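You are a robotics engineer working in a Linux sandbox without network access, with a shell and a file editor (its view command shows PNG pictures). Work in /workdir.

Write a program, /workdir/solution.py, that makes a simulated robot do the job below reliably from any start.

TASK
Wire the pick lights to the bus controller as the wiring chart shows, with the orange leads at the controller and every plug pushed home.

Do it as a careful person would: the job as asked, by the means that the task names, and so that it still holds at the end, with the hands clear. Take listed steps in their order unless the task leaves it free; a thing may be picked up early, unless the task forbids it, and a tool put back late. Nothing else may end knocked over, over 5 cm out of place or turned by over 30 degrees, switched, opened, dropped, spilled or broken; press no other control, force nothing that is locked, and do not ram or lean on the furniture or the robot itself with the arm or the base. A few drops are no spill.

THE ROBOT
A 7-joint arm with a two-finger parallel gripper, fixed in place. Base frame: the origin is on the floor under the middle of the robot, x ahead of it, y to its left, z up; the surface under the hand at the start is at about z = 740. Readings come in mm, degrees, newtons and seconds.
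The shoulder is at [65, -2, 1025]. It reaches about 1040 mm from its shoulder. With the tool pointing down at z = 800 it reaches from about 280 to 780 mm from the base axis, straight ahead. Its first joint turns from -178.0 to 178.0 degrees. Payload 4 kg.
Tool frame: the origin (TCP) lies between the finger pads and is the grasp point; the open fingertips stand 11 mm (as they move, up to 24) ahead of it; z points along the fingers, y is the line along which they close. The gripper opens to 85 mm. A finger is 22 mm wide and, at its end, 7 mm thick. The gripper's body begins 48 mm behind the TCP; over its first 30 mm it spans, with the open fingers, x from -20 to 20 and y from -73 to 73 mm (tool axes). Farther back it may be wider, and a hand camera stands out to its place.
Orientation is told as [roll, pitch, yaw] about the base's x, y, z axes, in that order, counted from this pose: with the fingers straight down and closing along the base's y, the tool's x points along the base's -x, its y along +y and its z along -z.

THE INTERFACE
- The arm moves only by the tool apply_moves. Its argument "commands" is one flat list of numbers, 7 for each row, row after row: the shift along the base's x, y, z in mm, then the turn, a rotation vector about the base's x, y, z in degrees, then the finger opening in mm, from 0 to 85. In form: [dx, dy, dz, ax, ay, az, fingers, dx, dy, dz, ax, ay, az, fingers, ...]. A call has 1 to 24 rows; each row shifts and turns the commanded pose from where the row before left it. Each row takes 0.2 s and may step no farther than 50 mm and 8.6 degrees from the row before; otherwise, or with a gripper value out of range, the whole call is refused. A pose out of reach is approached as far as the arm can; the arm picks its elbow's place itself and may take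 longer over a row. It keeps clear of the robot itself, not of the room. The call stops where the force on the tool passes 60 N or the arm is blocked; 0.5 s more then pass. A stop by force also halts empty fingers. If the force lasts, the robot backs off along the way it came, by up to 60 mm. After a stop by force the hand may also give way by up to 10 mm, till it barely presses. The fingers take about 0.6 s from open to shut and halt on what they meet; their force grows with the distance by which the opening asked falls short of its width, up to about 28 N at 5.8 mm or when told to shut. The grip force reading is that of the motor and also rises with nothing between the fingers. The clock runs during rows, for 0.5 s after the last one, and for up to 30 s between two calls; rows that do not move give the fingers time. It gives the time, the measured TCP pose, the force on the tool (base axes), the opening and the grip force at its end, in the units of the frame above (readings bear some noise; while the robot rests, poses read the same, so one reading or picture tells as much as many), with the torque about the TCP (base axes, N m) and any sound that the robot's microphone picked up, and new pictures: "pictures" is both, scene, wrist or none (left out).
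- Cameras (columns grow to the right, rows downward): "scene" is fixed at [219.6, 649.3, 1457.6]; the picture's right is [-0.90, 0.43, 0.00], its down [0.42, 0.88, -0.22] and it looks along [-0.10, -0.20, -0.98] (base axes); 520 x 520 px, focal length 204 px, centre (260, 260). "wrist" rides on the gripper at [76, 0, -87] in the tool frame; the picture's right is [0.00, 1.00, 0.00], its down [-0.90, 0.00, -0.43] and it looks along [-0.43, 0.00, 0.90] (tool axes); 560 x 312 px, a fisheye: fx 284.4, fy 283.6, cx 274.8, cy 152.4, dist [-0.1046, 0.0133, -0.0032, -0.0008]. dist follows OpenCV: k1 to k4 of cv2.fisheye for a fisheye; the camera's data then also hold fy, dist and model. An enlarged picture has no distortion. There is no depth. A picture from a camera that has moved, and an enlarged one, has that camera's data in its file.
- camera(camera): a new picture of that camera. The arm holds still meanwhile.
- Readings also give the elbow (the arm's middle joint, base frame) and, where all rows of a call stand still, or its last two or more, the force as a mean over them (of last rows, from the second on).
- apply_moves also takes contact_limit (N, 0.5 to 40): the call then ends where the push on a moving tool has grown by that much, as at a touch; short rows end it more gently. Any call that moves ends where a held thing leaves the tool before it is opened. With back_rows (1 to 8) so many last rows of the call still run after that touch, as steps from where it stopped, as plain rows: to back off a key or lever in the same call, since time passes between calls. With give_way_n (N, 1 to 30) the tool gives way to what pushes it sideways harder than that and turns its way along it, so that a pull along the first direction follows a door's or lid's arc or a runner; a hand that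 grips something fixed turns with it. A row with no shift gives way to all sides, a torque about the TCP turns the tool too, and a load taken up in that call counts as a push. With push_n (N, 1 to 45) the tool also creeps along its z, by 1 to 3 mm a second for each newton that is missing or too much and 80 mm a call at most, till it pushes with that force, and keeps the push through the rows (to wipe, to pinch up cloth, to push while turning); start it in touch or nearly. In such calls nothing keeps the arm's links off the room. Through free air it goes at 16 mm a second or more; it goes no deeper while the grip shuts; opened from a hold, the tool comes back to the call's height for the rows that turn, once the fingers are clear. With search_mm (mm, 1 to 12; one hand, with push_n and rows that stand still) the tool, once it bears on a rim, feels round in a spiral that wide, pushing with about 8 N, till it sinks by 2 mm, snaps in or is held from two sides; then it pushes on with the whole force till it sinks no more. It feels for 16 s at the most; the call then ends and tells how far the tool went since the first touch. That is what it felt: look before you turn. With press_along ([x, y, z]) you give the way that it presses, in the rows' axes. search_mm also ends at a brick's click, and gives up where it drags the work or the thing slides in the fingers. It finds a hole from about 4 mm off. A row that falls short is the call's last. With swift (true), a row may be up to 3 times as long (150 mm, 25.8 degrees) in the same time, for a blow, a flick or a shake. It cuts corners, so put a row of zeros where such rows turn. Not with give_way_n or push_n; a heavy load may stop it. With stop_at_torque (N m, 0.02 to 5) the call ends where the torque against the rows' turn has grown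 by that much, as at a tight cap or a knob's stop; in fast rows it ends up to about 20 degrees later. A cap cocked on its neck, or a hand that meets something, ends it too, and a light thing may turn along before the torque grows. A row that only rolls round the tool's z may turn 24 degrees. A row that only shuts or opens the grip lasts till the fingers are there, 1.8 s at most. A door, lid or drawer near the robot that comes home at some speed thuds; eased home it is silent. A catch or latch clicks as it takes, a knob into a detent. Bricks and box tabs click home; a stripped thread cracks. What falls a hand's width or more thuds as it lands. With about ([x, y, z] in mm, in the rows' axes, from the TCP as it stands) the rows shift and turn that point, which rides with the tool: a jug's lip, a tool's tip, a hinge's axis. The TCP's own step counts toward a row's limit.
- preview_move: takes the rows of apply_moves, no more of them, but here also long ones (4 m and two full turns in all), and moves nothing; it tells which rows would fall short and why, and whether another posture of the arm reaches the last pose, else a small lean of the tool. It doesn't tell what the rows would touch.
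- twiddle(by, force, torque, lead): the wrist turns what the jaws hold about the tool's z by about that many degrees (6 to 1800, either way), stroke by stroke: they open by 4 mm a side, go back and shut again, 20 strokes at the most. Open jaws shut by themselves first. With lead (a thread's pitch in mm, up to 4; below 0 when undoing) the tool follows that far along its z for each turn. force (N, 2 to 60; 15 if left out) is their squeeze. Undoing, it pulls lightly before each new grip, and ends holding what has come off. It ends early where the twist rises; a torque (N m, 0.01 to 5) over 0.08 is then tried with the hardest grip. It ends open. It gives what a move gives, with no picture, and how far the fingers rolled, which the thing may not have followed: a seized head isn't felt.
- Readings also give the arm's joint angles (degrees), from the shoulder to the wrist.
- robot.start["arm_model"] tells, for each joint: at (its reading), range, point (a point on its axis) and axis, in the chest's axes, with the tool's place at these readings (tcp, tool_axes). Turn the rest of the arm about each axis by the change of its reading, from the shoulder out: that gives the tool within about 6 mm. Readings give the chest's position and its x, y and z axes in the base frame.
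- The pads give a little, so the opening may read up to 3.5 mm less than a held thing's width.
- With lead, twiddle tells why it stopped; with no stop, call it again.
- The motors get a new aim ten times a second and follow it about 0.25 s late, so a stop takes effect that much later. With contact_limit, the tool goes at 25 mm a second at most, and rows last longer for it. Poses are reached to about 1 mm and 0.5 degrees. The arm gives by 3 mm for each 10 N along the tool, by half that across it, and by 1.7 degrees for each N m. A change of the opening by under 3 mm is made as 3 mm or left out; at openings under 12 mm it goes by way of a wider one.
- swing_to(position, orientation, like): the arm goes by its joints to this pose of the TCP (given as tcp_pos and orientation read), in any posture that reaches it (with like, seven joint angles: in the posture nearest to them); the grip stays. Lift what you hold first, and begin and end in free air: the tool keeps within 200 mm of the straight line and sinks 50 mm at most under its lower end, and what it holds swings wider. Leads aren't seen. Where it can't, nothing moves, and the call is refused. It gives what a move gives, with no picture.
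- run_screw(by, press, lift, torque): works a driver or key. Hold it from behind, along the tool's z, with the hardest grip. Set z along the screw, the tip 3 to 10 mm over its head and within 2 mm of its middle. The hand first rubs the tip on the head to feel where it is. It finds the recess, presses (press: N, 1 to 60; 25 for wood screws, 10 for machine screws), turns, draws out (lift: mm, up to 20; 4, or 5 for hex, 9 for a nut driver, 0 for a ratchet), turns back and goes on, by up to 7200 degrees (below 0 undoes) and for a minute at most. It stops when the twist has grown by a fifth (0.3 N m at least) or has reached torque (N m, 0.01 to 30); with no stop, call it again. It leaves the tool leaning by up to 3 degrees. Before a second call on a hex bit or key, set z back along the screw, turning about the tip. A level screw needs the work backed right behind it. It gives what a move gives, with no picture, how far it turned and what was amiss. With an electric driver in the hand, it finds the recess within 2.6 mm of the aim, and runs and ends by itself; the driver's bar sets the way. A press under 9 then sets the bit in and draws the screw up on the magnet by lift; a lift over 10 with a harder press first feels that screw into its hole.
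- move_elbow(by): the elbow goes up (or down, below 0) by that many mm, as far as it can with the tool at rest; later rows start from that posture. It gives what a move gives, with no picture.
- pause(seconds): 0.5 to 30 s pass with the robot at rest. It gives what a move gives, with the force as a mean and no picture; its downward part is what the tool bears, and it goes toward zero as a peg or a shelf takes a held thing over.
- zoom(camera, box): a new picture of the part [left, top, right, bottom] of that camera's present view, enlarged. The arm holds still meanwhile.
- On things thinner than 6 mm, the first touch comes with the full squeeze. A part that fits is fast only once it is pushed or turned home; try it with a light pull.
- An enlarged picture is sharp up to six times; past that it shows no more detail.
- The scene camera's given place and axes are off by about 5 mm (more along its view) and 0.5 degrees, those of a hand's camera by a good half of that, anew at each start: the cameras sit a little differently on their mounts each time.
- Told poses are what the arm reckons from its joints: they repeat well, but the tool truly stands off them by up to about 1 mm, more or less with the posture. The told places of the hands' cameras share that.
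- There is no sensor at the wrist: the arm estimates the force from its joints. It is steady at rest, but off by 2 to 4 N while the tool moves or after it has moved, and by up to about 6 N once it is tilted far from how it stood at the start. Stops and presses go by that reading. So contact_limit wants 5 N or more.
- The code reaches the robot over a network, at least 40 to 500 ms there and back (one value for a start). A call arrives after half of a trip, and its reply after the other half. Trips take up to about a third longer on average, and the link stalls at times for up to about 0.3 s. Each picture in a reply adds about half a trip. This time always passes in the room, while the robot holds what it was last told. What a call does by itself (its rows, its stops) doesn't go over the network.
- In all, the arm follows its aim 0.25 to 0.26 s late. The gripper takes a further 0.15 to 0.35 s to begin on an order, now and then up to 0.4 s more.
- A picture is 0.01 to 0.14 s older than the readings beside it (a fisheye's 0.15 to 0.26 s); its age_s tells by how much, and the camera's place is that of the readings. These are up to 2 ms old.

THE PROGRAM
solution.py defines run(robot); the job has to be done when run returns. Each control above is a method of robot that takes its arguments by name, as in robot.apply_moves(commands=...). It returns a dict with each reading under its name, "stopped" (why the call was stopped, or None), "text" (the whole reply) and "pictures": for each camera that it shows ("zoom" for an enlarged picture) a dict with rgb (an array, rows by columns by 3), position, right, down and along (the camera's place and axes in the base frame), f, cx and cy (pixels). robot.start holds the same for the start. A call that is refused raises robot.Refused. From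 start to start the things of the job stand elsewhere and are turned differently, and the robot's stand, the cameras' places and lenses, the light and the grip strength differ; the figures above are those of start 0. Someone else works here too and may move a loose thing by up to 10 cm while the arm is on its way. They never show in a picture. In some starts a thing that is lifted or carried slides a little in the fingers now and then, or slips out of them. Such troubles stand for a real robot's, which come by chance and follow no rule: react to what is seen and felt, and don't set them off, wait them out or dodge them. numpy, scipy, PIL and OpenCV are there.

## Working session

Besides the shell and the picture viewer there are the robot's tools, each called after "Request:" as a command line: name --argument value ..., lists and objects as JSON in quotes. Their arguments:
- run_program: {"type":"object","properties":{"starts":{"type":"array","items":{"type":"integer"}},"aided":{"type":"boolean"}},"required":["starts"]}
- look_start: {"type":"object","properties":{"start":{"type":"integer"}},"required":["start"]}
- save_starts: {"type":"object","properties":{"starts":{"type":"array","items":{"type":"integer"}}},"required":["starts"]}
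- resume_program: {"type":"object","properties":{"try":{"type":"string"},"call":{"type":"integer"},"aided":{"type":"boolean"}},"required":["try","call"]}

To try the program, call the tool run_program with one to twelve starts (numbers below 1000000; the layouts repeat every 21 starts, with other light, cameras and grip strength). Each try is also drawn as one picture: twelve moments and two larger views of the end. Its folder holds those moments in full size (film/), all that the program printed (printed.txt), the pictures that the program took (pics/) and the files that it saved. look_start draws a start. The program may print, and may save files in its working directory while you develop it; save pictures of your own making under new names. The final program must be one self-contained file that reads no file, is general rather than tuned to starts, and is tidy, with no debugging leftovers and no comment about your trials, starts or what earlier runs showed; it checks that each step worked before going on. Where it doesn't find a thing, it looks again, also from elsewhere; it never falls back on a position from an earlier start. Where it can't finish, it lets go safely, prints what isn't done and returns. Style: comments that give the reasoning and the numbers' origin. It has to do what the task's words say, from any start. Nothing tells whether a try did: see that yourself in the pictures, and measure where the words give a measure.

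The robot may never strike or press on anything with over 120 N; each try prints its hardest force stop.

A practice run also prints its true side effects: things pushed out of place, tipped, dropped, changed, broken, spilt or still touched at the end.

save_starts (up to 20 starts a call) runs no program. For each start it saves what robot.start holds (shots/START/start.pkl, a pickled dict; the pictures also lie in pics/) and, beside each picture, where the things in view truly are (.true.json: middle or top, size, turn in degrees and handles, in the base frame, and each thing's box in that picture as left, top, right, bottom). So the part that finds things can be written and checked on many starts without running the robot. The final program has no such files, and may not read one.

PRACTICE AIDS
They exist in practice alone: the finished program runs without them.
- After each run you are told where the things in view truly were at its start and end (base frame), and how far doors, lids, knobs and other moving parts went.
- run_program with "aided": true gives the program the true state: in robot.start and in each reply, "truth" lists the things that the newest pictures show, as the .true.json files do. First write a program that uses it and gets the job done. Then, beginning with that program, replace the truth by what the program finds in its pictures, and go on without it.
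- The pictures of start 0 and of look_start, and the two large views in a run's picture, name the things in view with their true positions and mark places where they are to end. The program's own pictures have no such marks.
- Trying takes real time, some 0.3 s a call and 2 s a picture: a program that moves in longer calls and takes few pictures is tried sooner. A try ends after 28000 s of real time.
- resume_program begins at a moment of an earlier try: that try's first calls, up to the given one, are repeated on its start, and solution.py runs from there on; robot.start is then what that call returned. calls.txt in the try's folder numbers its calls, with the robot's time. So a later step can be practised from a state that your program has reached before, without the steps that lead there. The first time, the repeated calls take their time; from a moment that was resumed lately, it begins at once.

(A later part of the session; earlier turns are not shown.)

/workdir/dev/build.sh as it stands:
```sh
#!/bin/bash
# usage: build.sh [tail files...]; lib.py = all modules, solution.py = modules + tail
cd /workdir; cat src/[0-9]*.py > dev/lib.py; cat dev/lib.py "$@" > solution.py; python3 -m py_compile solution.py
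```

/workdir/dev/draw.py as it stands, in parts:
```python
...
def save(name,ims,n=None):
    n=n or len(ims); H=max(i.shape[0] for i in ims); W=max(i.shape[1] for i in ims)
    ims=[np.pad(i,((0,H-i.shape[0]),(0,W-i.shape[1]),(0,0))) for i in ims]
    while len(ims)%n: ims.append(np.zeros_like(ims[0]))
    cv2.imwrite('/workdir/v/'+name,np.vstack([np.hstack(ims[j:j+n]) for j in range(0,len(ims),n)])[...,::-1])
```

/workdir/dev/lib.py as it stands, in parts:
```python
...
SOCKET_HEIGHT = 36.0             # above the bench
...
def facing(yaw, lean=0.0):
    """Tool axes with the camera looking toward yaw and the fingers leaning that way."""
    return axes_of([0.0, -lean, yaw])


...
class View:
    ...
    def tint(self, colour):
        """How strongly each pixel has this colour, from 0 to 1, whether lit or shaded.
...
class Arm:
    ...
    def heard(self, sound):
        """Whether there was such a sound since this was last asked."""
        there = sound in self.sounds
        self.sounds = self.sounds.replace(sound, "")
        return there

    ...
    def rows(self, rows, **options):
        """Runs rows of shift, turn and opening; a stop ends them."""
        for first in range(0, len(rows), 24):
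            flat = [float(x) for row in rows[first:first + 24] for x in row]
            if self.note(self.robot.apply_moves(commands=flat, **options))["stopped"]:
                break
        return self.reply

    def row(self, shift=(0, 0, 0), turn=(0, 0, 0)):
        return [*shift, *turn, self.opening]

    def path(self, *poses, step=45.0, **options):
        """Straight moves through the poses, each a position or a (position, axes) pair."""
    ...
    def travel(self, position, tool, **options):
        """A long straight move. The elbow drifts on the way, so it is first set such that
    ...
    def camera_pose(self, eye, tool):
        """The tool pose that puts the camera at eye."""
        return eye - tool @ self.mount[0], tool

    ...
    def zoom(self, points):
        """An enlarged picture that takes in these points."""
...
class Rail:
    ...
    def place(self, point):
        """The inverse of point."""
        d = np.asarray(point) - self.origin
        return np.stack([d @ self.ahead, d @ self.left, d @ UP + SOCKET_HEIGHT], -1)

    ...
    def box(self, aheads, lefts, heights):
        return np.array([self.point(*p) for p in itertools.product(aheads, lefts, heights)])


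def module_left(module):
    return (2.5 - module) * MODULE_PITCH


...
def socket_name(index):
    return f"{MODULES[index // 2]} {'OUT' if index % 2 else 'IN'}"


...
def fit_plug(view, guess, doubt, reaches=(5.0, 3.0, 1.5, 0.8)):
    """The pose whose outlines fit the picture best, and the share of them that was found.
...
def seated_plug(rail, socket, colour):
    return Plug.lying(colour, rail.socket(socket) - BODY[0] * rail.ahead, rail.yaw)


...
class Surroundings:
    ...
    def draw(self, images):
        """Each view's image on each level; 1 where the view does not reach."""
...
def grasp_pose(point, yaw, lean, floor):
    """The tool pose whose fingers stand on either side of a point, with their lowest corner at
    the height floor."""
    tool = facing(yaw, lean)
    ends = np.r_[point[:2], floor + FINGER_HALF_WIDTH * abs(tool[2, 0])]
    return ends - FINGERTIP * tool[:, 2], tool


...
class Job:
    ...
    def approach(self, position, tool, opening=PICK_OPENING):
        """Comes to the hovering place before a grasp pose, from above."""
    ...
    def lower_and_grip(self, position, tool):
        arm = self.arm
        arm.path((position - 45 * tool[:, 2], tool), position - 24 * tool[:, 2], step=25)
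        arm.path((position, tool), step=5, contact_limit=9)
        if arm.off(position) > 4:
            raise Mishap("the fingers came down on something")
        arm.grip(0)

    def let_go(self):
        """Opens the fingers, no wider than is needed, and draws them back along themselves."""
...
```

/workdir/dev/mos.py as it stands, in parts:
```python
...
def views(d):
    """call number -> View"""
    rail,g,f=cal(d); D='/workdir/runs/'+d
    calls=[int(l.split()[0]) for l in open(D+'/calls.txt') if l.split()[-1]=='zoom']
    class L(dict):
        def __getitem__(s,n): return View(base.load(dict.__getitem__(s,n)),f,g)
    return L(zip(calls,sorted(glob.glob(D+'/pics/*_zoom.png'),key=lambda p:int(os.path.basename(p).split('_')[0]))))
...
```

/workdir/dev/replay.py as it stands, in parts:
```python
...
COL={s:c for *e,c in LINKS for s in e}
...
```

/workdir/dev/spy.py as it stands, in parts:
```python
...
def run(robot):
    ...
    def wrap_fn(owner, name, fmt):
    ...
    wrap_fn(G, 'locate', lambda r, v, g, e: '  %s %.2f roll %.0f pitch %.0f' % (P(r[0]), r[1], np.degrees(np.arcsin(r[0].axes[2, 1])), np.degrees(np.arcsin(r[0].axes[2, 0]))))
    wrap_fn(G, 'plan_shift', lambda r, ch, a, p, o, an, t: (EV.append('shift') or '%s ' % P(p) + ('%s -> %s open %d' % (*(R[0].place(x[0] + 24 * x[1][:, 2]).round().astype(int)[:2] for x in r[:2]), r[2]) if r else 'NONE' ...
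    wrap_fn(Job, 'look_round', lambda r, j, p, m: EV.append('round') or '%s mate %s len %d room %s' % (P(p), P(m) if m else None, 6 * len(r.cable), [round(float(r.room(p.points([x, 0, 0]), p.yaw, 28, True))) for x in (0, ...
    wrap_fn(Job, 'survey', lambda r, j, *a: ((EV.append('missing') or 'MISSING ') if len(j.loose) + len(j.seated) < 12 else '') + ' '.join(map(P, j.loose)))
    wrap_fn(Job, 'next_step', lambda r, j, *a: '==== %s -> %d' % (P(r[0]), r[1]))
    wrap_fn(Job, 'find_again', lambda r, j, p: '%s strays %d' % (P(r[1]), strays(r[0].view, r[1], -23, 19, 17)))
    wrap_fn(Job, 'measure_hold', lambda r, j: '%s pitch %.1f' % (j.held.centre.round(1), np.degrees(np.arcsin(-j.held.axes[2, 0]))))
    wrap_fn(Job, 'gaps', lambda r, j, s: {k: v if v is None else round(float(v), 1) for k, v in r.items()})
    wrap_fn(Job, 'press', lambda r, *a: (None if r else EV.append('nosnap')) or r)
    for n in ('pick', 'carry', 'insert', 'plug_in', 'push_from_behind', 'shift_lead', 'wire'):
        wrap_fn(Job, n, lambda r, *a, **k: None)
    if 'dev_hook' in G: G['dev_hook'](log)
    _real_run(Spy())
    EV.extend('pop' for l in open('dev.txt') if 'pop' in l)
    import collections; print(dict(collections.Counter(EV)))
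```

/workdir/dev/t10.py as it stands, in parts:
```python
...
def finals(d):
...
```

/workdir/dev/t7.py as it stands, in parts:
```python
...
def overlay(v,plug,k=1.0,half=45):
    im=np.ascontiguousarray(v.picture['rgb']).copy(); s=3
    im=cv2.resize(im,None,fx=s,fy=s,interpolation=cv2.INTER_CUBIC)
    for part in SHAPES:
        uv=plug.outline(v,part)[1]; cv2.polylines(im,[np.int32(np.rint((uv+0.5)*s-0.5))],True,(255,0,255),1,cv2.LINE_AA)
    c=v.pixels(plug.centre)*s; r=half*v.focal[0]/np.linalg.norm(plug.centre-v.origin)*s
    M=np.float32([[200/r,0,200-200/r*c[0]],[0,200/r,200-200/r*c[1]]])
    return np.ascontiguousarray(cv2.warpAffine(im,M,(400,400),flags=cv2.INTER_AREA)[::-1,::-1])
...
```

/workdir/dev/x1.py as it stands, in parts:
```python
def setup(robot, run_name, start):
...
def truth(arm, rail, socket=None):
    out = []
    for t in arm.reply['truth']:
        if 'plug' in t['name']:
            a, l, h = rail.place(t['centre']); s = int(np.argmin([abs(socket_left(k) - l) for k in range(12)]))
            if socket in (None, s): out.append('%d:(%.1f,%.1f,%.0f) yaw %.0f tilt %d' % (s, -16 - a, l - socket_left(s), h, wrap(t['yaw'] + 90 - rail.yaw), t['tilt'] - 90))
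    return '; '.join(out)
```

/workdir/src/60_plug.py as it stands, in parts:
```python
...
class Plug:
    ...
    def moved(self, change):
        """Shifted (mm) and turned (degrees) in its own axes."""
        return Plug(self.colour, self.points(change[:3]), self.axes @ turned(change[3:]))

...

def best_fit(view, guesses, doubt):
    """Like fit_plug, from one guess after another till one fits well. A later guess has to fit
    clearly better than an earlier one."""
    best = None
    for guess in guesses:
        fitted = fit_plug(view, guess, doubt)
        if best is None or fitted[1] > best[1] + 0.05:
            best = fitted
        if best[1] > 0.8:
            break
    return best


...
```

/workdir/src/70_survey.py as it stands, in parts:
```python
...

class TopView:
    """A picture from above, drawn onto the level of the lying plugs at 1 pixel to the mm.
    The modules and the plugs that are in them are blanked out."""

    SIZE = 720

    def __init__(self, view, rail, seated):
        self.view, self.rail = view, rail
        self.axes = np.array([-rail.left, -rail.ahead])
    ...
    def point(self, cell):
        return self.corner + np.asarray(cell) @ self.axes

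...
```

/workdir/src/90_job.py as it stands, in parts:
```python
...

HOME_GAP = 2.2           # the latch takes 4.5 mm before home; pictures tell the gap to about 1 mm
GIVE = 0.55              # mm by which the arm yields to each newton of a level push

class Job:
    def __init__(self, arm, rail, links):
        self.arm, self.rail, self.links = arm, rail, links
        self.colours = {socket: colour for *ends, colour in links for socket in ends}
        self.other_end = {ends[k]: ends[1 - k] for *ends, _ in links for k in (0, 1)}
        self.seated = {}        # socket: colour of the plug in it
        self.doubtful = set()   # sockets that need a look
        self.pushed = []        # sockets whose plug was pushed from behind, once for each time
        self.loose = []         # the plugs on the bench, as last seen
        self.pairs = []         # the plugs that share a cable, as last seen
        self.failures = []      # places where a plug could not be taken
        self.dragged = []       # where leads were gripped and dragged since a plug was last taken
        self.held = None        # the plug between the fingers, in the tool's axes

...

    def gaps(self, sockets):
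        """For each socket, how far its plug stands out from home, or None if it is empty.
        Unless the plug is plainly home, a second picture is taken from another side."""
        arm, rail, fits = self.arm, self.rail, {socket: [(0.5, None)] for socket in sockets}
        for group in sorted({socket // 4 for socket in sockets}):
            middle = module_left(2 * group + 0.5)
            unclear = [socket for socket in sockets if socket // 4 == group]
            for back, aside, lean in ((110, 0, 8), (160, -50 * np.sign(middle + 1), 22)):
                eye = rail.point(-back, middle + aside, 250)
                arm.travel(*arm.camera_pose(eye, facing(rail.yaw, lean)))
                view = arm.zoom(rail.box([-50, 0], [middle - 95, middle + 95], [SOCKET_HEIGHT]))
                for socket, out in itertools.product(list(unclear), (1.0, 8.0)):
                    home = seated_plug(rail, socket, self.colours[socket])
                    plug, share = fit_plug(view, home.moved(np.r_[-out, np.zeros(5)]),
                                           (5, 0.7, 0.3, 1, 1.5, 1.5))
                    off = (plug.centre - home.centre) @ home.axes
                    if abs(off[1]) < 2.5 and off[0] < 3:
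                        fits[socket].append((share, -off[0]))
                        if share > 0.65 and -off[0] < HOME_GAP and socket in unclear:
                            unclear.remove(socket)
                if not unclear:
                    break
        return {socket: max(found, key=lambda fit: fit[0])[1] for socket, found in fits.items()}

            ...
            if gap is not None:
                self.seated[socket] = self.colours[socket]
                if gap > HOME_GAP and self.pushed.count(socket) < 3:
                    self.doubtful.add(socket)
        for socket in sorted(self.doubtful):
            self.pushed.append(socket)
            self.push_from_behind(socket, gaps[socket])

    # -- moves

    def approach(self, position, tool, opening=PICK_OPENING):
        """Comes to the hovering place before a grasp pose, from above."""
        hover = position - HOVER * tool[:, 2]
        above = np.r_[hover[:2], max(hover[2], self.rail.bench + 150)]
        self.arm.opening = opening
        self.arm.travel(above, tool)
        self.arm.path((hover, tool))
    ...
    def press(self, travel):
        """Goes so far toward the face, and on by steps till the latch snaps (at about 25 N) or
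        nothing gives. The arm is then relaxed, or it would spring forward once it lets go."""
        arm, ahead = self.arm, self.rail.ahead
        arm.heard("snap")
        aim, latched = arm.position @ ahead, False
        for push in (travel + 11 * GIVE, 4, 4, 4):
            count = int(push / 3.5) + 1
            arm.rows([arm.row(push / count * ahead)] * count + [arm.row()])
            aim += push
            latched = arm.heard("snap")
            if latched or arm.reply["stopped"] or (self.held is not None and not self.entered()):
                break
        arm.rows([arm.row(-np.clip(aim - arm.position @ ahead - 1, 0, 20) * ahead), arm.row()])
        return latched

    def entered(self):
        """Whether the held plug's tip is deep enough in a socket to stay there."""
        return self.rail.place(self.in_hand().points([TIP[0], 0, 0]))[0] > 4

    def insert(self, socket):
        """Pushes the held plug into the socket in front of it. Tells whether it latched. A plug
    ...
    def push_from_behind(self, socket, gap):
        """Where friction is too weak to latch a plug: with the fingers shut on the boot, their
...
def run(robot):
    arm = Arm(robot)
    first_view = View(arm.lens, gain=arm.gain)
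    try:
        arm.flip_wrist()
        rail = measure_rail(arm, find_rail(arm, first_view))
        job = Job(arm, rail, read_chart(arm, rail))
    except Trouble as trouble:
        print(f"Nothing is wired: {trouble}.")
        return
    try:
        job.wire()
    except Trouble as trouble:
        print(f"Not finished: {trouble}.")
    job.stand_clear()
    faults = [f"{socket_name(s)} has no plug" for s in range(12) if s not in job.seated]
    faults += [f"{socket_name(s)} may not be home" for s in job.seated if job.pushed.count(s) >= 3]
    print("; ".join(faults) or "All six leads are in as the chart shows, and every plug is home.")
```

```bash
cd /workdir && tail -2 runs/019_start29/calls.txt; cat > dev/x2.py <<'EOF'
def run(robot):
    arm, rail, job = setup(robot, '016_start29', 29)
    for s in (2, 3, 5):
        seat = seated_plug(rail, s, 'teal').centre - 1.5 * rail.ahead
        pose = grasp_pose(seat, rail.yaw, 12, seat[2] - 6)
        job.approach(*pose); print('socket', s, truth(arm, rail, s))
        job.lower_and_grip(*pose); p0 = arm.position @ rail.ahead; print('gripped', truth(arm, rail, s), arm.force @ rail.ahead)
        out = []
        for k in range(8):
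            arm.rows([arm.row(-2 * rail.ahead), arm.row()]); out.append('%.1f:%.0fN' % (p0 - arm.position @ rail.ahead, arm.force @ rail.ahead))
            if p0 - arm.position @ rail.ahead > 6.5: break
        print(' pull', *out, truth(arm, rail, s)); out = []
        for k in range(12):
            arm.rows([arm.row((2 + 0.5 * k) * rail.ahead), arm.row()]); out.append('%.1f:%.0fN' % (p0 - arm.position @ rail.ahead, arm.force @ rail.ahead))
            if arm.heard('snap') or arm.force @ rail.ahead < -26: break
        print(' push', *out, truth(arm, rail, s))
        arm.rows([arm.row(), arm.row()]); job.let_go(); print(' after', truth(arm, rail, s))
EOF
cat dev/x1.py dev/x2.py > /tmp/tail.py; dev/build.sh /tmp/tail.py
```

```text
388 522.5 s apply_moves
389 522.5 s zoom
```

Request:
resume_program --try "016_start29" --call 329 --aided true

```text
start 29: the program ran to its end; ended at 516 s after 53 calls; force stops 0; side effects: none; picture: runs/020_start29/film.png
truly, at the start (base frame, mm): orange lead middle [97.0, 758.0, 744.0]; orange plug middle [182.0, 838.0, 748.0], turned -63.0 degrees; orange plug middle [212.0, 779.0, 748.0], turned -63.0 degrees; teal lead middle [315.0, 430.0, 744.0]; teal plug middle [371.0, 532.0, 748.0], turned -46.0 degrees; teal plug middle [418.0, 485.0, 748.0], turned -46.0 degrees; teal lead middle [556.0, 78.0, 744.0]; teal plug middle [563.0, 194.0, 748.0], turned -20.0 degrees; teal plug middle [625.0, 172.0, 748.0], turned -20.0 degrees; teal lead middle [523.0, 206.0, 744.0]; teal plug middle [544.0, 316.0, 748.0], turned -21.0 degrees; teal plug middle [606.0, 292.0, 748.0], turned -21.0 degrees; teal lead middle [417.0, 297.0, 744.0]; teal plug middle [463.0, 404.0, 748.0], turned -40.0 degrees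; teal plug middle [514.0, 362.0, 748.0], turned -40.0 degrees; orange lead middle [229.0, 502.0, 744.0]
truly, at the end (base frame, mm): orange lead middle [256.0, 567.0, 760.0]; orange plug middle [280.0, 695.0, 776.0], turned -45.0 degrees; orange plug middle [383.0, 592.0, 775.0], turned -45.0 degrees; teal lead middle [373.0, 472.0, 761.0]; teal plug middle [351.0, 624.0, 776.0], turned -44.0 degrees; teal plug middle [524.0, 450.0, 776.0], turned -46.0 degrees; teal lead middle [536.0, 282.0, 761.0]; teal plug middle [595.0, 380.0, 776.0], turned -45.0 degrees; teal plug middle [634.0, 341.0, 777.0], turned -45.0 degrees; teal lead middle [511.0, 335.0, 765.0]; teal plug middle [492.0, 483.0, 776.0], turned -44.0 degrees; teal plug middle [666.0, 309.0, 776.0], turned -46.0 degrees; teal lead middle [433.0, 392.0, 759.0]; teal plug middle [454.0, 521.0, 776.0], turned -45.0 degrees; teal plug middle [563.0, 412.0, 776.0], turned -45.0 degrees; orange lead middle [292.0, 533.0, 759.0]
socket 2 2:(3.3,-1.0,35) yaw 4 tilt 2
gripped 2:(3.3,0.4,35) yaw 1 tilt 2 1.0605500509877817
  t466 [-30.8 172.6  56.5] F [ 0.  0. -1.] w 19.2 None ['heard: pop']
 pull 0.1:6N 0.4:10N 1.3:11N 8.8:0N 2:(11.1,-0.4,35) yaw 1 tilt 2
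  t470 [-19.7 173.4  56.9] F [-10.  -3.   2.] w 19.2 None ['heard: snap']
 push 7.6:-3N 6.4:-5N 3.4:-6N 2.5:-11N -2.3:-10N 2:(0.5,0.4,35) yaw 1 tilt 1
 after 2:(0.5,0.4,35) yaw 1 tilt 1
socket 3 3:(0.4,1.1,35) yaw 0 tilt 2
gripped 3:(1.1,0.4,35) yaw 1 tilt 2 1.5578103503558305
  t486 [-32.5 127.   55.1] F [ 0. -0. -1.] w 19.2 None ['heard: pop']
 pull 0.0:6N 0.1:9N 1.6:11N 3.4:11N 10.3:0N 3:(11.0,0.4,35) yaw 1 tilt 2
  t491 [-21.7 127.2  55.7] F [-9. -3.  1.] w 19.2 None ['heard: snap']
 push 9.8:-2N 7.9:-5N 5.1:-6N 4.0:-11N -0.6:-9N 3:(1.1,0.4,35) yaw 1 tilt 1
 after 3:(0.4,1.1,35) yaw 0 tilt 1
socket 5 5:(0.3,0.7,36) yaw 0 tilt -1
gripped 5:(0.3,0.7,36) yaw 0 tilt -1 1.2756211557011463
  t507 [-32.4  27.1  56.1] F [ 1. -0. -2.] w 19.2 None ['heard: pop']
 pull 0.1:6N 0.1:9N 2.3:9N 3.3:10N 10.4:1N 5:(11.6,0.7,36) yaw 0 tilt -1
  t512 [-21.5  27.4  56.3] F [-10.  -2.   1.] w 19.2 None ['heard: snap']
 push 9.0:-1N 8.2:-3N 5.3:-7N 4.2:-12N -0.5:-10N 5:(0.3,0.7,36) yaw 0 tilt -1
 after 5:(0.3,0.7,36) yaw 0 tilt -1
```

```bash
cd /workdir && python - <<'EOF'
p='src/60_plug.py'; s=open(p).read()
open(p,'w').write(s)
p='src/90_job.py'; s=open(p).read()
def rep(a,b):
    global s
    assert s.count(a)==1,a
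    s=s.replace(a,b)
a=s.index('    def gaps(self'); b=s.index('    # -- moves')
s=s[:a]+'''    def gaps(self, pair):
        """For the four sockets of a pair of modules: how far each plug stands out from home, or
        None where there is none. Unless all are plainly seen, a second picture is taken."""
        arm, rail, middle = self.arm, self.rail, module_left(2 * pair + 0.5)
        best = {socket: (0.48, None) for socket in range(4 * pair, 4 * pair + 4)}
        for back, aside, lean in ((110, 0, 8), (160, -50 * np.sign(middle + 1), 22)):
            eye = rail.point(-back, middle + aside, 250)
            arm.travel(*arm.camera_pose(eye, facing(rail.yaw, lean)))
            view = arm.zoom(rail.box([-50, 0], [middle - 95, middle + 95], [SOCKET_HEIGHT]))
            for socket, fit in fit_seated(view, rail, {s: self.colours[s] for s in best}).items():
                best[socket] = max(best[socket], fit, key=lambda fit: fit[0])
            if min(share for share, _ in best.values()) > 0.6:
                break
        return {socket: gap for socket, (_, gap) in best.items()}

    def inspect(self):
        """Looks at the doubtful sockets, and pushes home any plug that stands out. Even a latched
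        plug creeps out by a few mm, and silently, if a finger brushes its cable."""
        pair = min(self.doubtful) // 4
        gaps = self.gaps(pair)
        self.doubtful -= gaps.keys()
        for socket, gap in gaps.items():
            self.seated.pop(socket, None)
            if gap is not None:
                self.seated[socket] = self.colours[socket]
                self.standing_out[socket] = gap > HOME_GAP
        for socket in gaps.keys() & self.seated.keys():
            if self.standing_out[socket] and self.pushed.count(socket) < 3:
                self.pushed.append(socket)
                self.doubtful.add(socket)
                self.push_from_behind(socket, gaps[socket])

'''+s[b:]
rep('''HOME_GAP = 2.2           # the latch takes 4.5 mm before home; pictures tell the gap to about 1 mm
''','''HOME_GAP = 1.0           # pictures tell how far a plug stands out to about half of this
FIRM_PUSH = 20.0         # twice the friction of a latched plug
''')
rep('''        self.pushed = []  ''','''        self.standing_out = {}  # socket: whether its plug was last seen short of home
        self.pushed = []  ''')
rep('''        """Goes so far toward the face, and on by steps till the latch snaps (at about 25 N) or
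        nothing gives. The arm is then relaxed, or it would spring forward once it lets go."""
''','''        """Goes so far toward the face, and on by steps till the latch has snapped and the push
        is firm, or nothing gives. The arm is then relaxed, or it would spring forward once it
        lets go. Tells whether the latch snapped."""
''')
rep('''            latched = arm.heard("snap")
            if latched or arm.reply["stopped"] or (self.held is not None and not self.entered()):
                break
''','''            latched |= arm.heard("snap")
            firm = latched and -arm.force @ ahead > FIRM_PUSH
            if firm or arm.reply["stopped"] or (self.held is not None and not self.entered()):
                break
''')
rep('''    faults += [f"{socket_name(s)} may not be home" for s in job.seated if job.pushed.count(s) >= 3]
''','''    faults += [f"{socket_name(s)} may not be home" for s in job.seated
               if job.standing_out.get(s, True)]
''')
open(p,'w').write(s)
p='src/70_survey.py'; s=open(p).read()
rep('''class TopView:''','''def fit_seated(view, rail, colours):
    """The plugs that a picture shows in these sockets, as socket: (share of its outlines, how
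    far it stands out). The camera's pose puts all of them off alike, by up to 2 mm, so among
    three or more the second deepest is taken to be home."""
    fits = {}
    for socket, colour in colours.items():
        home = seated_plug(rail, socket, colour)
        plug, share = best_fit(view, (home.moved(np.r_[-out, np.zeros(5)]) for out in (1, 8)),
                               (5, 1.5, 0.3, 0.5, 1, 4))
        ahead, aside, _ = (plug.centre - home.centre) @ home.axes
        if share > 0.45 and ahead < 4 and abs(aside) < 4:
            fits[socket] = share, -ahead
    zero = sorted(gap for _, gap in fits.values())[1] if len(fits) > 2 else 0.0
    return {socket: (share, gap - zero) for socket, (share, gap) in fits.items()}


class TopView:''')
open(p,'w').write(s)
EOF
dev/build.sh dev/spy.py; cat > dev/t11.py <<'EOF'
import sys; sys.path.insert(0,'/workdir/dev')
from t10 import *
def looks(d):
    z=[]; out=[]
    for l in open('/workdir/runs/%s/dev.txt'%d):
        m=re.match(r'   #(\d+) zoom',l)
        if m: z.append(int(m.group(1)))
        elif l.startswith('gaps'): out+=z; z=[]
        elif not l.startswith('   #'): z=[]
    return out
def one(d):
    try: rail,g,f=cal(d)
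    except FileNotFoundError: return []
    V=views(d); out=[]; fin=finals(d)
    for n in looks(d):
        v=V[n]; a,l,h=rail.place(v.origin); group=int(round((200-l)/200))
        out.append((d,n,a<-130,n in fin,group,fit_seated(v,rail,{s:COL[s] for s in range(4*group,4*group+4)})))
    return out
if __name__=='__main__':
    ds=[os.path.basename(p) for p in sorted(glob.glob('/workdir/runs/01[456]_*'))]
    R=sum(Pool(2).map(one,ds),[]); np.set_printoptions(suppress=True,linewidth=200,precision=2)
    for second in (0,1):
        A=np.array([x for r in R if r[2]==second and r[3] for x in r[5].values()]); print(len(A),np.percentile(A,[0,1,5,50,95,98,99,100],axis=0).T)
    for d,n,sec,fin,g,F in R:
        if (fin and (len(F)<4 or any(x[1]>0.8 for x in F.values()))) or (not fin and any(x[0]<0.55 or x[1]>0.8 for x in F.values())): print(d,n,int(sec),'final' if fin else '',{k:'%.2f %.1f'%x for k,x in F.items()})
EOF
python dev/t11.py
```

```text
384 [[ 0.47  0.49  0.51  0.7   0.8   0.82  0.83  0.9 ]
 [-0.59 -0.35 -0.19  0.    0.43  0.65  1.2   3.42]]
260 [[ 0.46  0.47  0.49  0.65  0.77  0.79  0.83  0.9 ]
 [-0.55 -0.39 -0.28  0.    0.53  0.87  1.41  2.74]]
014_start1 337 1 final {0: '0.61 0.0', 1: '0.52 0.2', 2: '0.78 -0.1', 3: '0.60 0.8'}
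014_start2 254 0  {0: '0.53 -0.4', 3: '0.50 0.4'}
014_start2 256 1  {0: '0.56 -0.8', 3: '0.49 0.0'}
014_start2 258 0  {6: '0.71 0.2', 7: '0.74 1.5'}
014_start2 383 0  {0: '0.54 0.4', 2: '0.73 -1.0'}
014_start2 385 1  {0: '0.65 3.0', 2: '0.71 1.3'}
014_start2 387 0  {4: '0.53 -0.2', 5: '0.76 0.0', 6: '0.68 0.2', 7: '0.66 2.1'}
014_start2 389 1  {4: '0.53 0.0', 5: '0.75 -0.4', 6: '0.70 0.1', 7: '0.71 1.5'}
014_start2 407 1  {0: '0.62 0.9', 2: '0.70 0.3'}
014_start2 453 0 final {4: '0.55 -0.1', 5: '0.70 0.0', 6: '0.71 0.2', 7: '0.73 2.1'}
014_start2 455 1 final {4: '0.51 0.2', 5: '0.74 -0.3', 6: '0.70 0.0', 7: '0.64 1.5'}
014_start3 401 0 final {4: '0.64 0.2', 5: '0.72 0.0', 6: '0.70 1.9', 7: '0.66 -0.0'}
014_start3 403 1 final {4: '0.54 0.2', 5: '0.66 -0.1', 6: '0.67 1.7', 7: '0.68 0.0'}
014_start4 341 0  {4: '0.51 -0.2', 5: '0.65 0.1', 6: '0.70 0.1', 7: '0.65 0.0'}
014_start4 459 0  {4: '0.52 0.0', 5: '0.65 0.0', 6: '0.71 0.0', 7: '0.64 -0.1'}
014_start4 465 1  {8: '0.60 0.1', 9: '0.55 0.0', 10: '0.65 -0.1', 11: '0.72 0.0'}
014_start4 528 1 final {0: '0.52 -0.2', 2: '0.57 0.1'}
014_start4 532 1 final {5: '0.58 -0.1', 6: '0.65 0.0', 7: '0.61 0.0'}
014_start8 310 0  {0: '0.61 -0.1', 1: '0.61 0.1', 2: '0.68 2.1', 3: '0.57 0.0'}
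014_start8 312 1  {0: '0.68 -0.1', 1: '0.51 0.0', 2: '0.68 1.6', 3: '0.57 0.2'}
014_start8 394 0  {0: '0.62 -0.2', 1: '0.56 0.0', 2: '0.69 2.0', 3: '0.54 0.1'}
014_start8 396 1  {0: '0.64 -0.1', 1: '0.49 0.0', 2: '0.66 1.5', 3: '0.57 0.1'}
014_start8 811 0  {0: '0.64 0.1', 1: '0.56 0.0', 2: '0.71 2.0', 3: '0.57 -0.2'}
014_start8 813 1  {0: '0.68 -0.1', 1: '0.48 0.0', 2: '0.67 1.4', 3: '0.67 0.4'}
014_start8 817 1  {4: '0.52 -0.2', 5: '0.67 0.2', 6: '0.68 0.0', 7: '0.70 0.1'}
014_start8 965 0  {0: '0.64 0.0', 1: '0.58 -0.0', 2: '0.73 2.2', 3: '0.61 0.4'}
014_start8 967 1  {0: '0.68 -0.1', 1: '0.49 0.0', 2: '0.64 1.3', 3: '0.54 0.2'}
014_start8 971 0  {8: '0.70 -0.6', 9: '0.77 3.2', 10: '0.65 0.0'}
014_start8 973 1  {8: '0.69 -0.5', 9: '0.63 3.4', 10: '0.77 0.0'}
015_start14 290 1 final {0: '0.63 -0.2', 2: '0.74 0.0', 3: '0.51 0.5'}
015_start15 202 0  {1: '0.54 0.1'}
015_start15 204 1  {1: '0.52 1.3'}
015_start15 208 1  {4: '0.52 0.6', 5: '0.67 0.0', 6: '0.73 -0.2'}
015_start15 251 1  {1: '0.52 1.6'}
015_start15 255 1  {4: '0.54 0.7', 5: '0.67 0.0', 6: '0.70 -0.1'}
015_start15 294 0  {1: '0.52 -0.2', 3: '0.51 -0.8'}
015_start15 296 1  {1: '0.51 1.6', 3: '0.51 1.3'}
015_start15 300 1  {4: '0.51 0.7', 5: '0.66 0.0', 6: '0.72 -0.2'}
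015_start15 396 1 final {4: '0.51 0.8', 5: '0.67 0.1', 6: '0.68 0.0', 7: '0.64 -0.3'}
015_start2 76 1  {0: '0.51 0.4'}
016_start11 330 1 final {0: '0.54 0.0', 2: '0.61 -0.3', 3: '0.49 0.3'}
016_start11 334 1 final {5: '0.65 -0.1', 6: '0.68 0.0', 7: '0.69 0.0'}
016_start21 461 1 final {0: '0.52 0.0', 2: '0.65 -0.5', 3: '0.50 0.1'}
016_start21 463 0 final {4: '0.50 0.0', 5: '0.66 0.1', 6: '0.71 -0.1', 7: '0.71 1.7'}
016_start21 465 1 final {4: '0.47 0.6', 5: '0.61 -0.1', 6: '0.59 0.0', 7: '0.58 1.4'}
016_start21 469 1 final {8: '0.54 0.9', 9: '0.62 0.4', 10: '0.63 -0.0', 11: '0.73 0.0'}
016_start22 349 1 final {0: '0.52 0.0', 2: '0.70 -0.3', 3: '0.48 0.6'}
016_start22 353 1 final {5: '0.60 -0.3', 6: '0.68 0.0', 7: '0.67 0.1'}
016_start23 342 1 final {0: '0.53 0.0', 2: '0.64 -0.4', 3: '0.47 0.2'}
016_start24 313 1 final {4: '0.58 1.0', 5: '0.68 -0.1', 6: '0.55 0.0', 7: '0.69 0.0'}
016_start29 320 0 final {0: '0.63 -0.0', 1: '0.59 0.0', 2: '0.70 3.4', 3: '0.59 1.1'}
016_start29 322 1 final {0: '0.68 -0.3', 1: '0.49 0.0', 2: '0.71 2.7', 3: '0.56 0.7'}
016_start4 401 1 final {0: '0.53 -0.3', 2: '0.67 -0.3'}
```

```bash
cd /workdir && cat > dev/t12.py <<'EOF'
import sys; sys.path.insert(0,'/workdir/dev')
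from t11 import *
def one(d):
    try: rail,g,f=cal(d)
    except FileNotFoundError: return []
    V=views(d); out=[]; fin=finals(d)
    for n in looks(d):
        v=V[n]; a,l,h=rail.place(v.origin); group=int(round((200-l)/200))
        for s in range(4*group,4*group+4):
            home=seated_plug(rail,s,COL[s])
            p,sh=best_fit(v,(home.moved(np.r_[-o,np.zeros(5)]) for o in (1,8)),(5,1.5,0.3,0.5,1,4))
            out.append((round(sh,2),d,n,s,n in fin,((p.centre-home.centre)@home.axes)[:2].round(1)))
    return out
if __name__=='__main__':
    ds=[os.path.basename(p) for p in sorted(glob.glob('/workdir/runs/01[456]_*'))]
    R=sorted(sum(Pool(2).map(one,ds),[]),key=lambda r:r[0]); print(np.histogram([r[0] for r in R],np.arange(0,1.01,0.05))[0])
    for r in R:
        if 0.2<r[0]<0.44: print(*r)
    ims=[]
    for sh,d,n,s,fin,_ in [r for r in R if r[4]][:4]:
        rail,g,f=cal(d); v=views(d)[n]; home=seated_plug(rail,s,COL[s]); p,_=fit_plug(v,home,(5,1.5,0.3,0.5,1,4))
        ims.append(overlay(v,p,half=35)); v.picture=dict(v.picture,rgb=np.uint8(255*np.dstack([v.tint(COL[s]),v.tint(COL[s]),v.tint('black')]))); ims.append(overlay(v,p,half=35))
    draw.save('a.png',ims,4)
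EOF
python dev/t12.py
```

```text
[ 95   2   3   0   0   0   0   1  12  27  99 106  84 262 172  74  25   0
   2   0]
0.38 016_start21 461 1 True [-0.5 -0.1]
0.4 014_start4 532 4 True [ 0.3 -0.2]
0.41 016_start4 401 1 True [-0.2 -0.1]
0.43 014_start4 461 4 False [0.6 0.5]
0.43 014_start4 528 1 True [-0.8 -0.4]
0.43 014_start4 528 3 True [-0.9  0.6]
```

View /workdir/v/a.png

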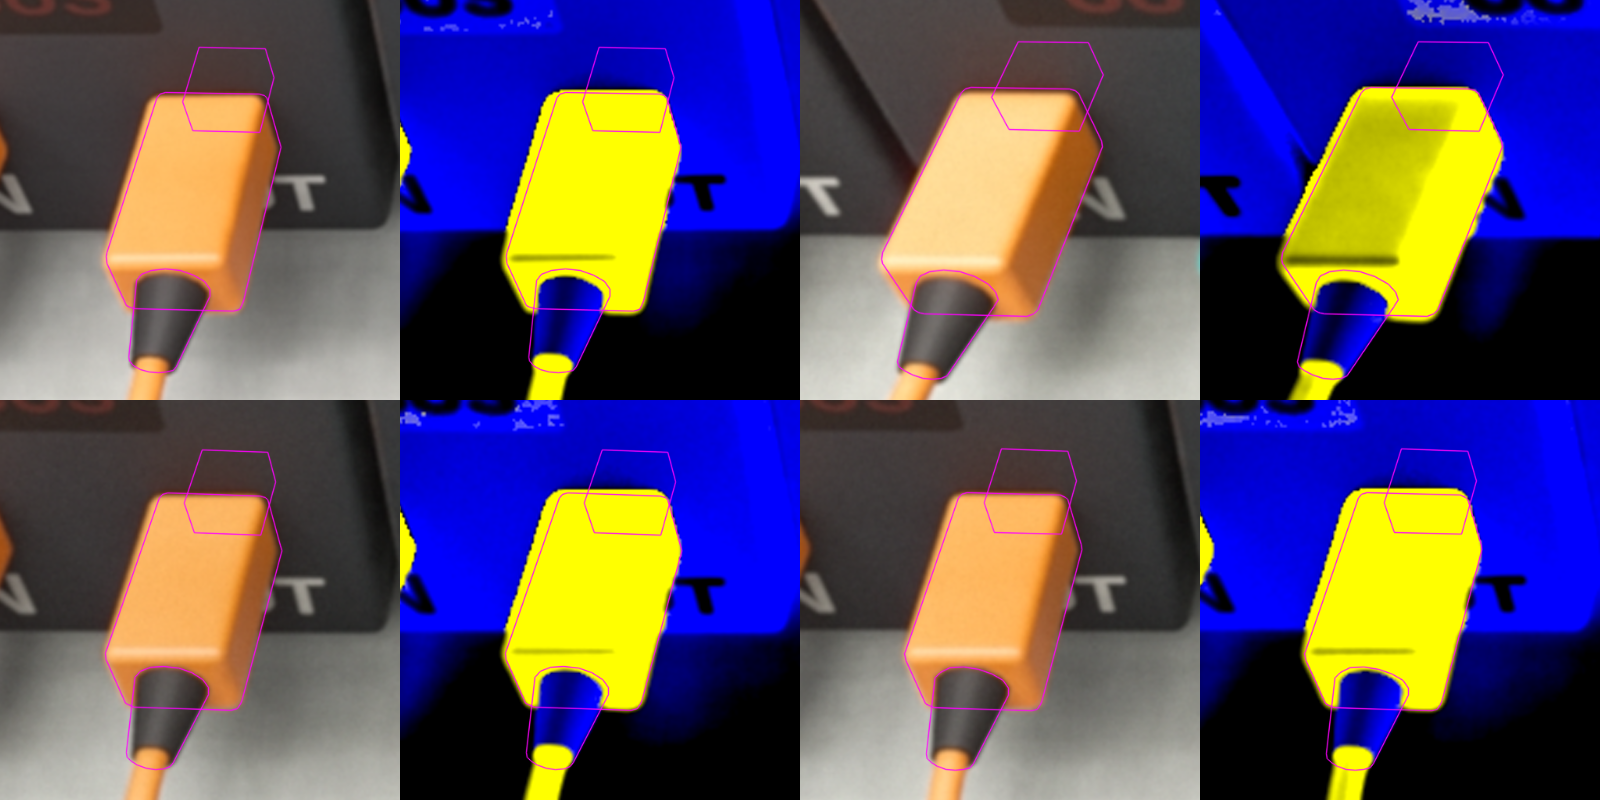

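```bash
cd /workdir && python - <<'EOF'
def edit(p,*pairs):
    s=open(p).read()
    for a,b in pairs:
        assert s.count(a)==1,a
        s=s.replace(a,b)
    open(p,'w').write(s)
edit('src/60_plug.py',('def best_fit(view, guesses, doubt):','def best_fit(view, guesses, *settings):'),('fitted = fit_plug(view, guess, doubt)','fitted = fit_plug(view, guess, *settings)'))
edit('src/70_survey.py',('(5, 1.5, 0.3, 0.5, 1, 4))','(5, 1.5, 0.3, 0.5, 1, 4), (5.0, 3.0, 2.0))'),('share > 0.45 and ahead','share > 0.5 and ahead'))
edit('src/90_job.py',('(0.48, None)','(0.0, None)'),('for share, _ in best.values()) > 0.6','for share, _ in best.values()) > 0.7'))
EOF
dev/build.sh dev/spy.py; sed -i 's/(5,1.5,0.3,0.5,1,4))$/(5,1.5,0.3,0.5,1,4),(5,3,2))/; s/0.2<r\[0\]<0.44/0.3<r[0]<0.7/' dev/t12.py; python dev/t12.py; python dev/t11.py | cut -c1-110 | head -40
```

```text
[ 89   7   3   0   1   0   0   0   0   0   0   0   0   0   4  39 104 125
 355 237]
384 [[ 0.74  0.77  0.81  0.95  0.97  0.97  0.97  0.97]
 [-0.31 -0.23 -0.14  0.    0.39  0.62  1.1   3.14]]
272 [[ 0.72  0.76  0.78  0.93  0.96  0.96  0.96  0.96]
 [-0.33 -0.28 -0.19  0.    0.52  1.11  1.47  3.  ]]
014_start2 258 0  {6: '0.96 0.3', 7: '0.96 1.5'}
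014_start2 385 1  {0: '0.88 2.9', 2: '0.95 1.3'}
014_start2 387 0  {4: '0.79 -0.1', 5: '0.94 0.0', 6: '0.94 0.2', 7: '0.96 1.9'}
014_start2 389 1  {4: '0.88 0.0', 5: '0.95 -0.3', 6: '0.95 0.1', 7: '0.95 1.6'}
014_start2 407 1  {0: '0.85 0.8', 2: '0.95 0.4'}
014_start2 453 0 final {4: '0.85 0.0', 5: '0.96 -0.0', 6: '0.95 0.2', 7: '0.96 2.0'}
014_start2 455 1 final {4: '0.88 0.1', 5: '0.95 -0.3', 6: '0.95 0.0', 7: '0.95 1.4'}
014_start3 401 0 final {4: '0.86 0.0', 5: '0.95 0.0', 6: '0.90 1.8', 7: '0.96 -0.0'}
014_start3 403 1 final {4: '0.92 0.1', 5: '0.95 -0.0', 6: '0.84 1.6', 7: '0.95 0.0'}
014_start8 310 0  {0: '0.87 -0.2', 1: '0.87 0.0', 2: '0.96 1.8', 3: '0.89 0.0'}
014_start8 312 1  {0: '0.89 -0.1', 1: '0.85 0.0', 2: '0.95 1.7', 3: '0.90 0.1'}
014_start8 394 0  {0: '0.87 -0.2', 1: '0.86 0.0', 2: '0.96 1.8', 3: '0.91 0.1'}
014_start8 396 1  {0: '0.90 -0.1', 1: '0.85 0.0', 2: '0.95 1.7', 3: '0.91 0.1'}
014_start8 811 0  {0: '0.87 0.0', 1: '0.86 0.0', 2: '0.94 1.7', 3: '0.86 -0.1'}
014_start8 813 1  {0: '0.91 0.0', 1: '0.86 -0.0', 2: '0.95 1.6', 3: '0.91 0.2'}
014_start8 965 0  {0: '0.86 0.0', 1: '0.86 -0.0', 2: '0.91 2.0', 3: '0.86 0.4'}
014_start8 967 1  {0: '0.92 0.0', 1: '0.83 -0.0', 2: '0.95 1.6', 3: '0.91 0.1'}
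014_start8 971 0  {8: '0.94 -0.6', 9: '0.96 3.2', 10: '0.96 0.0'}
014_start8 973 1  {8: '0.95 -0.4', 9: '0.96 3.5', 10: '0.94 0.0'}
015_start15 204 1  {1: '0.82 1.2'}
015_start15 251 1  {1: '0.85 1.6'}
015_start15 296 1  {1: '0.81 1.5', 3: '0.90 1.1'}
016_start21 463 0 final {4: '0.79 0.0', 5: '0.87 0.0', 6: '0.79 -0.2', 7: '0.89 1.6'}
016_start21 465 1 final {4: '0.77 0.5', 5: '0.94 0.0', 6: '0.82 -0.0', 7: '0.93 1.5'}
016_start21 469 1 final {8: '0.86 1.0', 9: '0.95 0.4', 10: '0.95 0.0', 11: '0.95 -0.0'}
016_start24 311 0 final {4: '0.85 0.8', 5: '0.97 0.0', 6: '0.96 0.0', 7: '0.97 -0.1'}
016_start24 313 1 final {4: '0.90 1.2', 5: '0.96 0.0', 6: '0.96 0.1', 7: '0.96 -0.0'}
016_start29 320 0 final {0: '0.83 -0.1', 1: '0.87 0.0', 2: '0.86 3.1', 3: '0.86 1.0'}
016_start29 322 1 final {0: '0.83 -0.1', 1: '0.81 0.0', 2: '0.95 3.0', 3: '0.89 1.2'}
```

```bash
cd /workdir && cat > dev/ed.py <<'EOF'
def edit(p,*pairs):
    s=open(p).read()
    for a,b in pairs:
        assert s.count(a)==1,a
        s=s.replace(a,b)
    open(p,'w').write(s)
EOF
python - <<'EOF'
import sys; sys.path.insert(0,'dev')
from ed import edit
edit('src/70_survey.py',('if len(fits) > 2 else 0.0','if len(fits) > 2 else 1.0'),('''so among
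    three or more the second deepest is taken to be home."""''','''so among
    three or more the second deepest is taken to be home; among fewer, 1 mm is allowed for it."""'''))
edit('src/90_job.py',('self.pushed.count(socket) < 3','self.pushed.count(socket) < 4'))
edit('dev/spy.py',("    for n in ('pick', 'carry', 'insert', 'plug_in', 'push_from_behind', ","    wrap_fn(Job, 'push_from_behind', lambda r, j, s, g: EV.append('push%d' % s) or '%d %.1f' % (s, g))\n    for n in ('pick', 'carry', 'insert', 'plug_in', "),("(None if r else EV.append('nosnap')) or r","(None if r or a[0].held is None else EV.append('nosnap')) or r"))
EOF
dev/build.sh dev/spy.py
```

```text
(no output)
```

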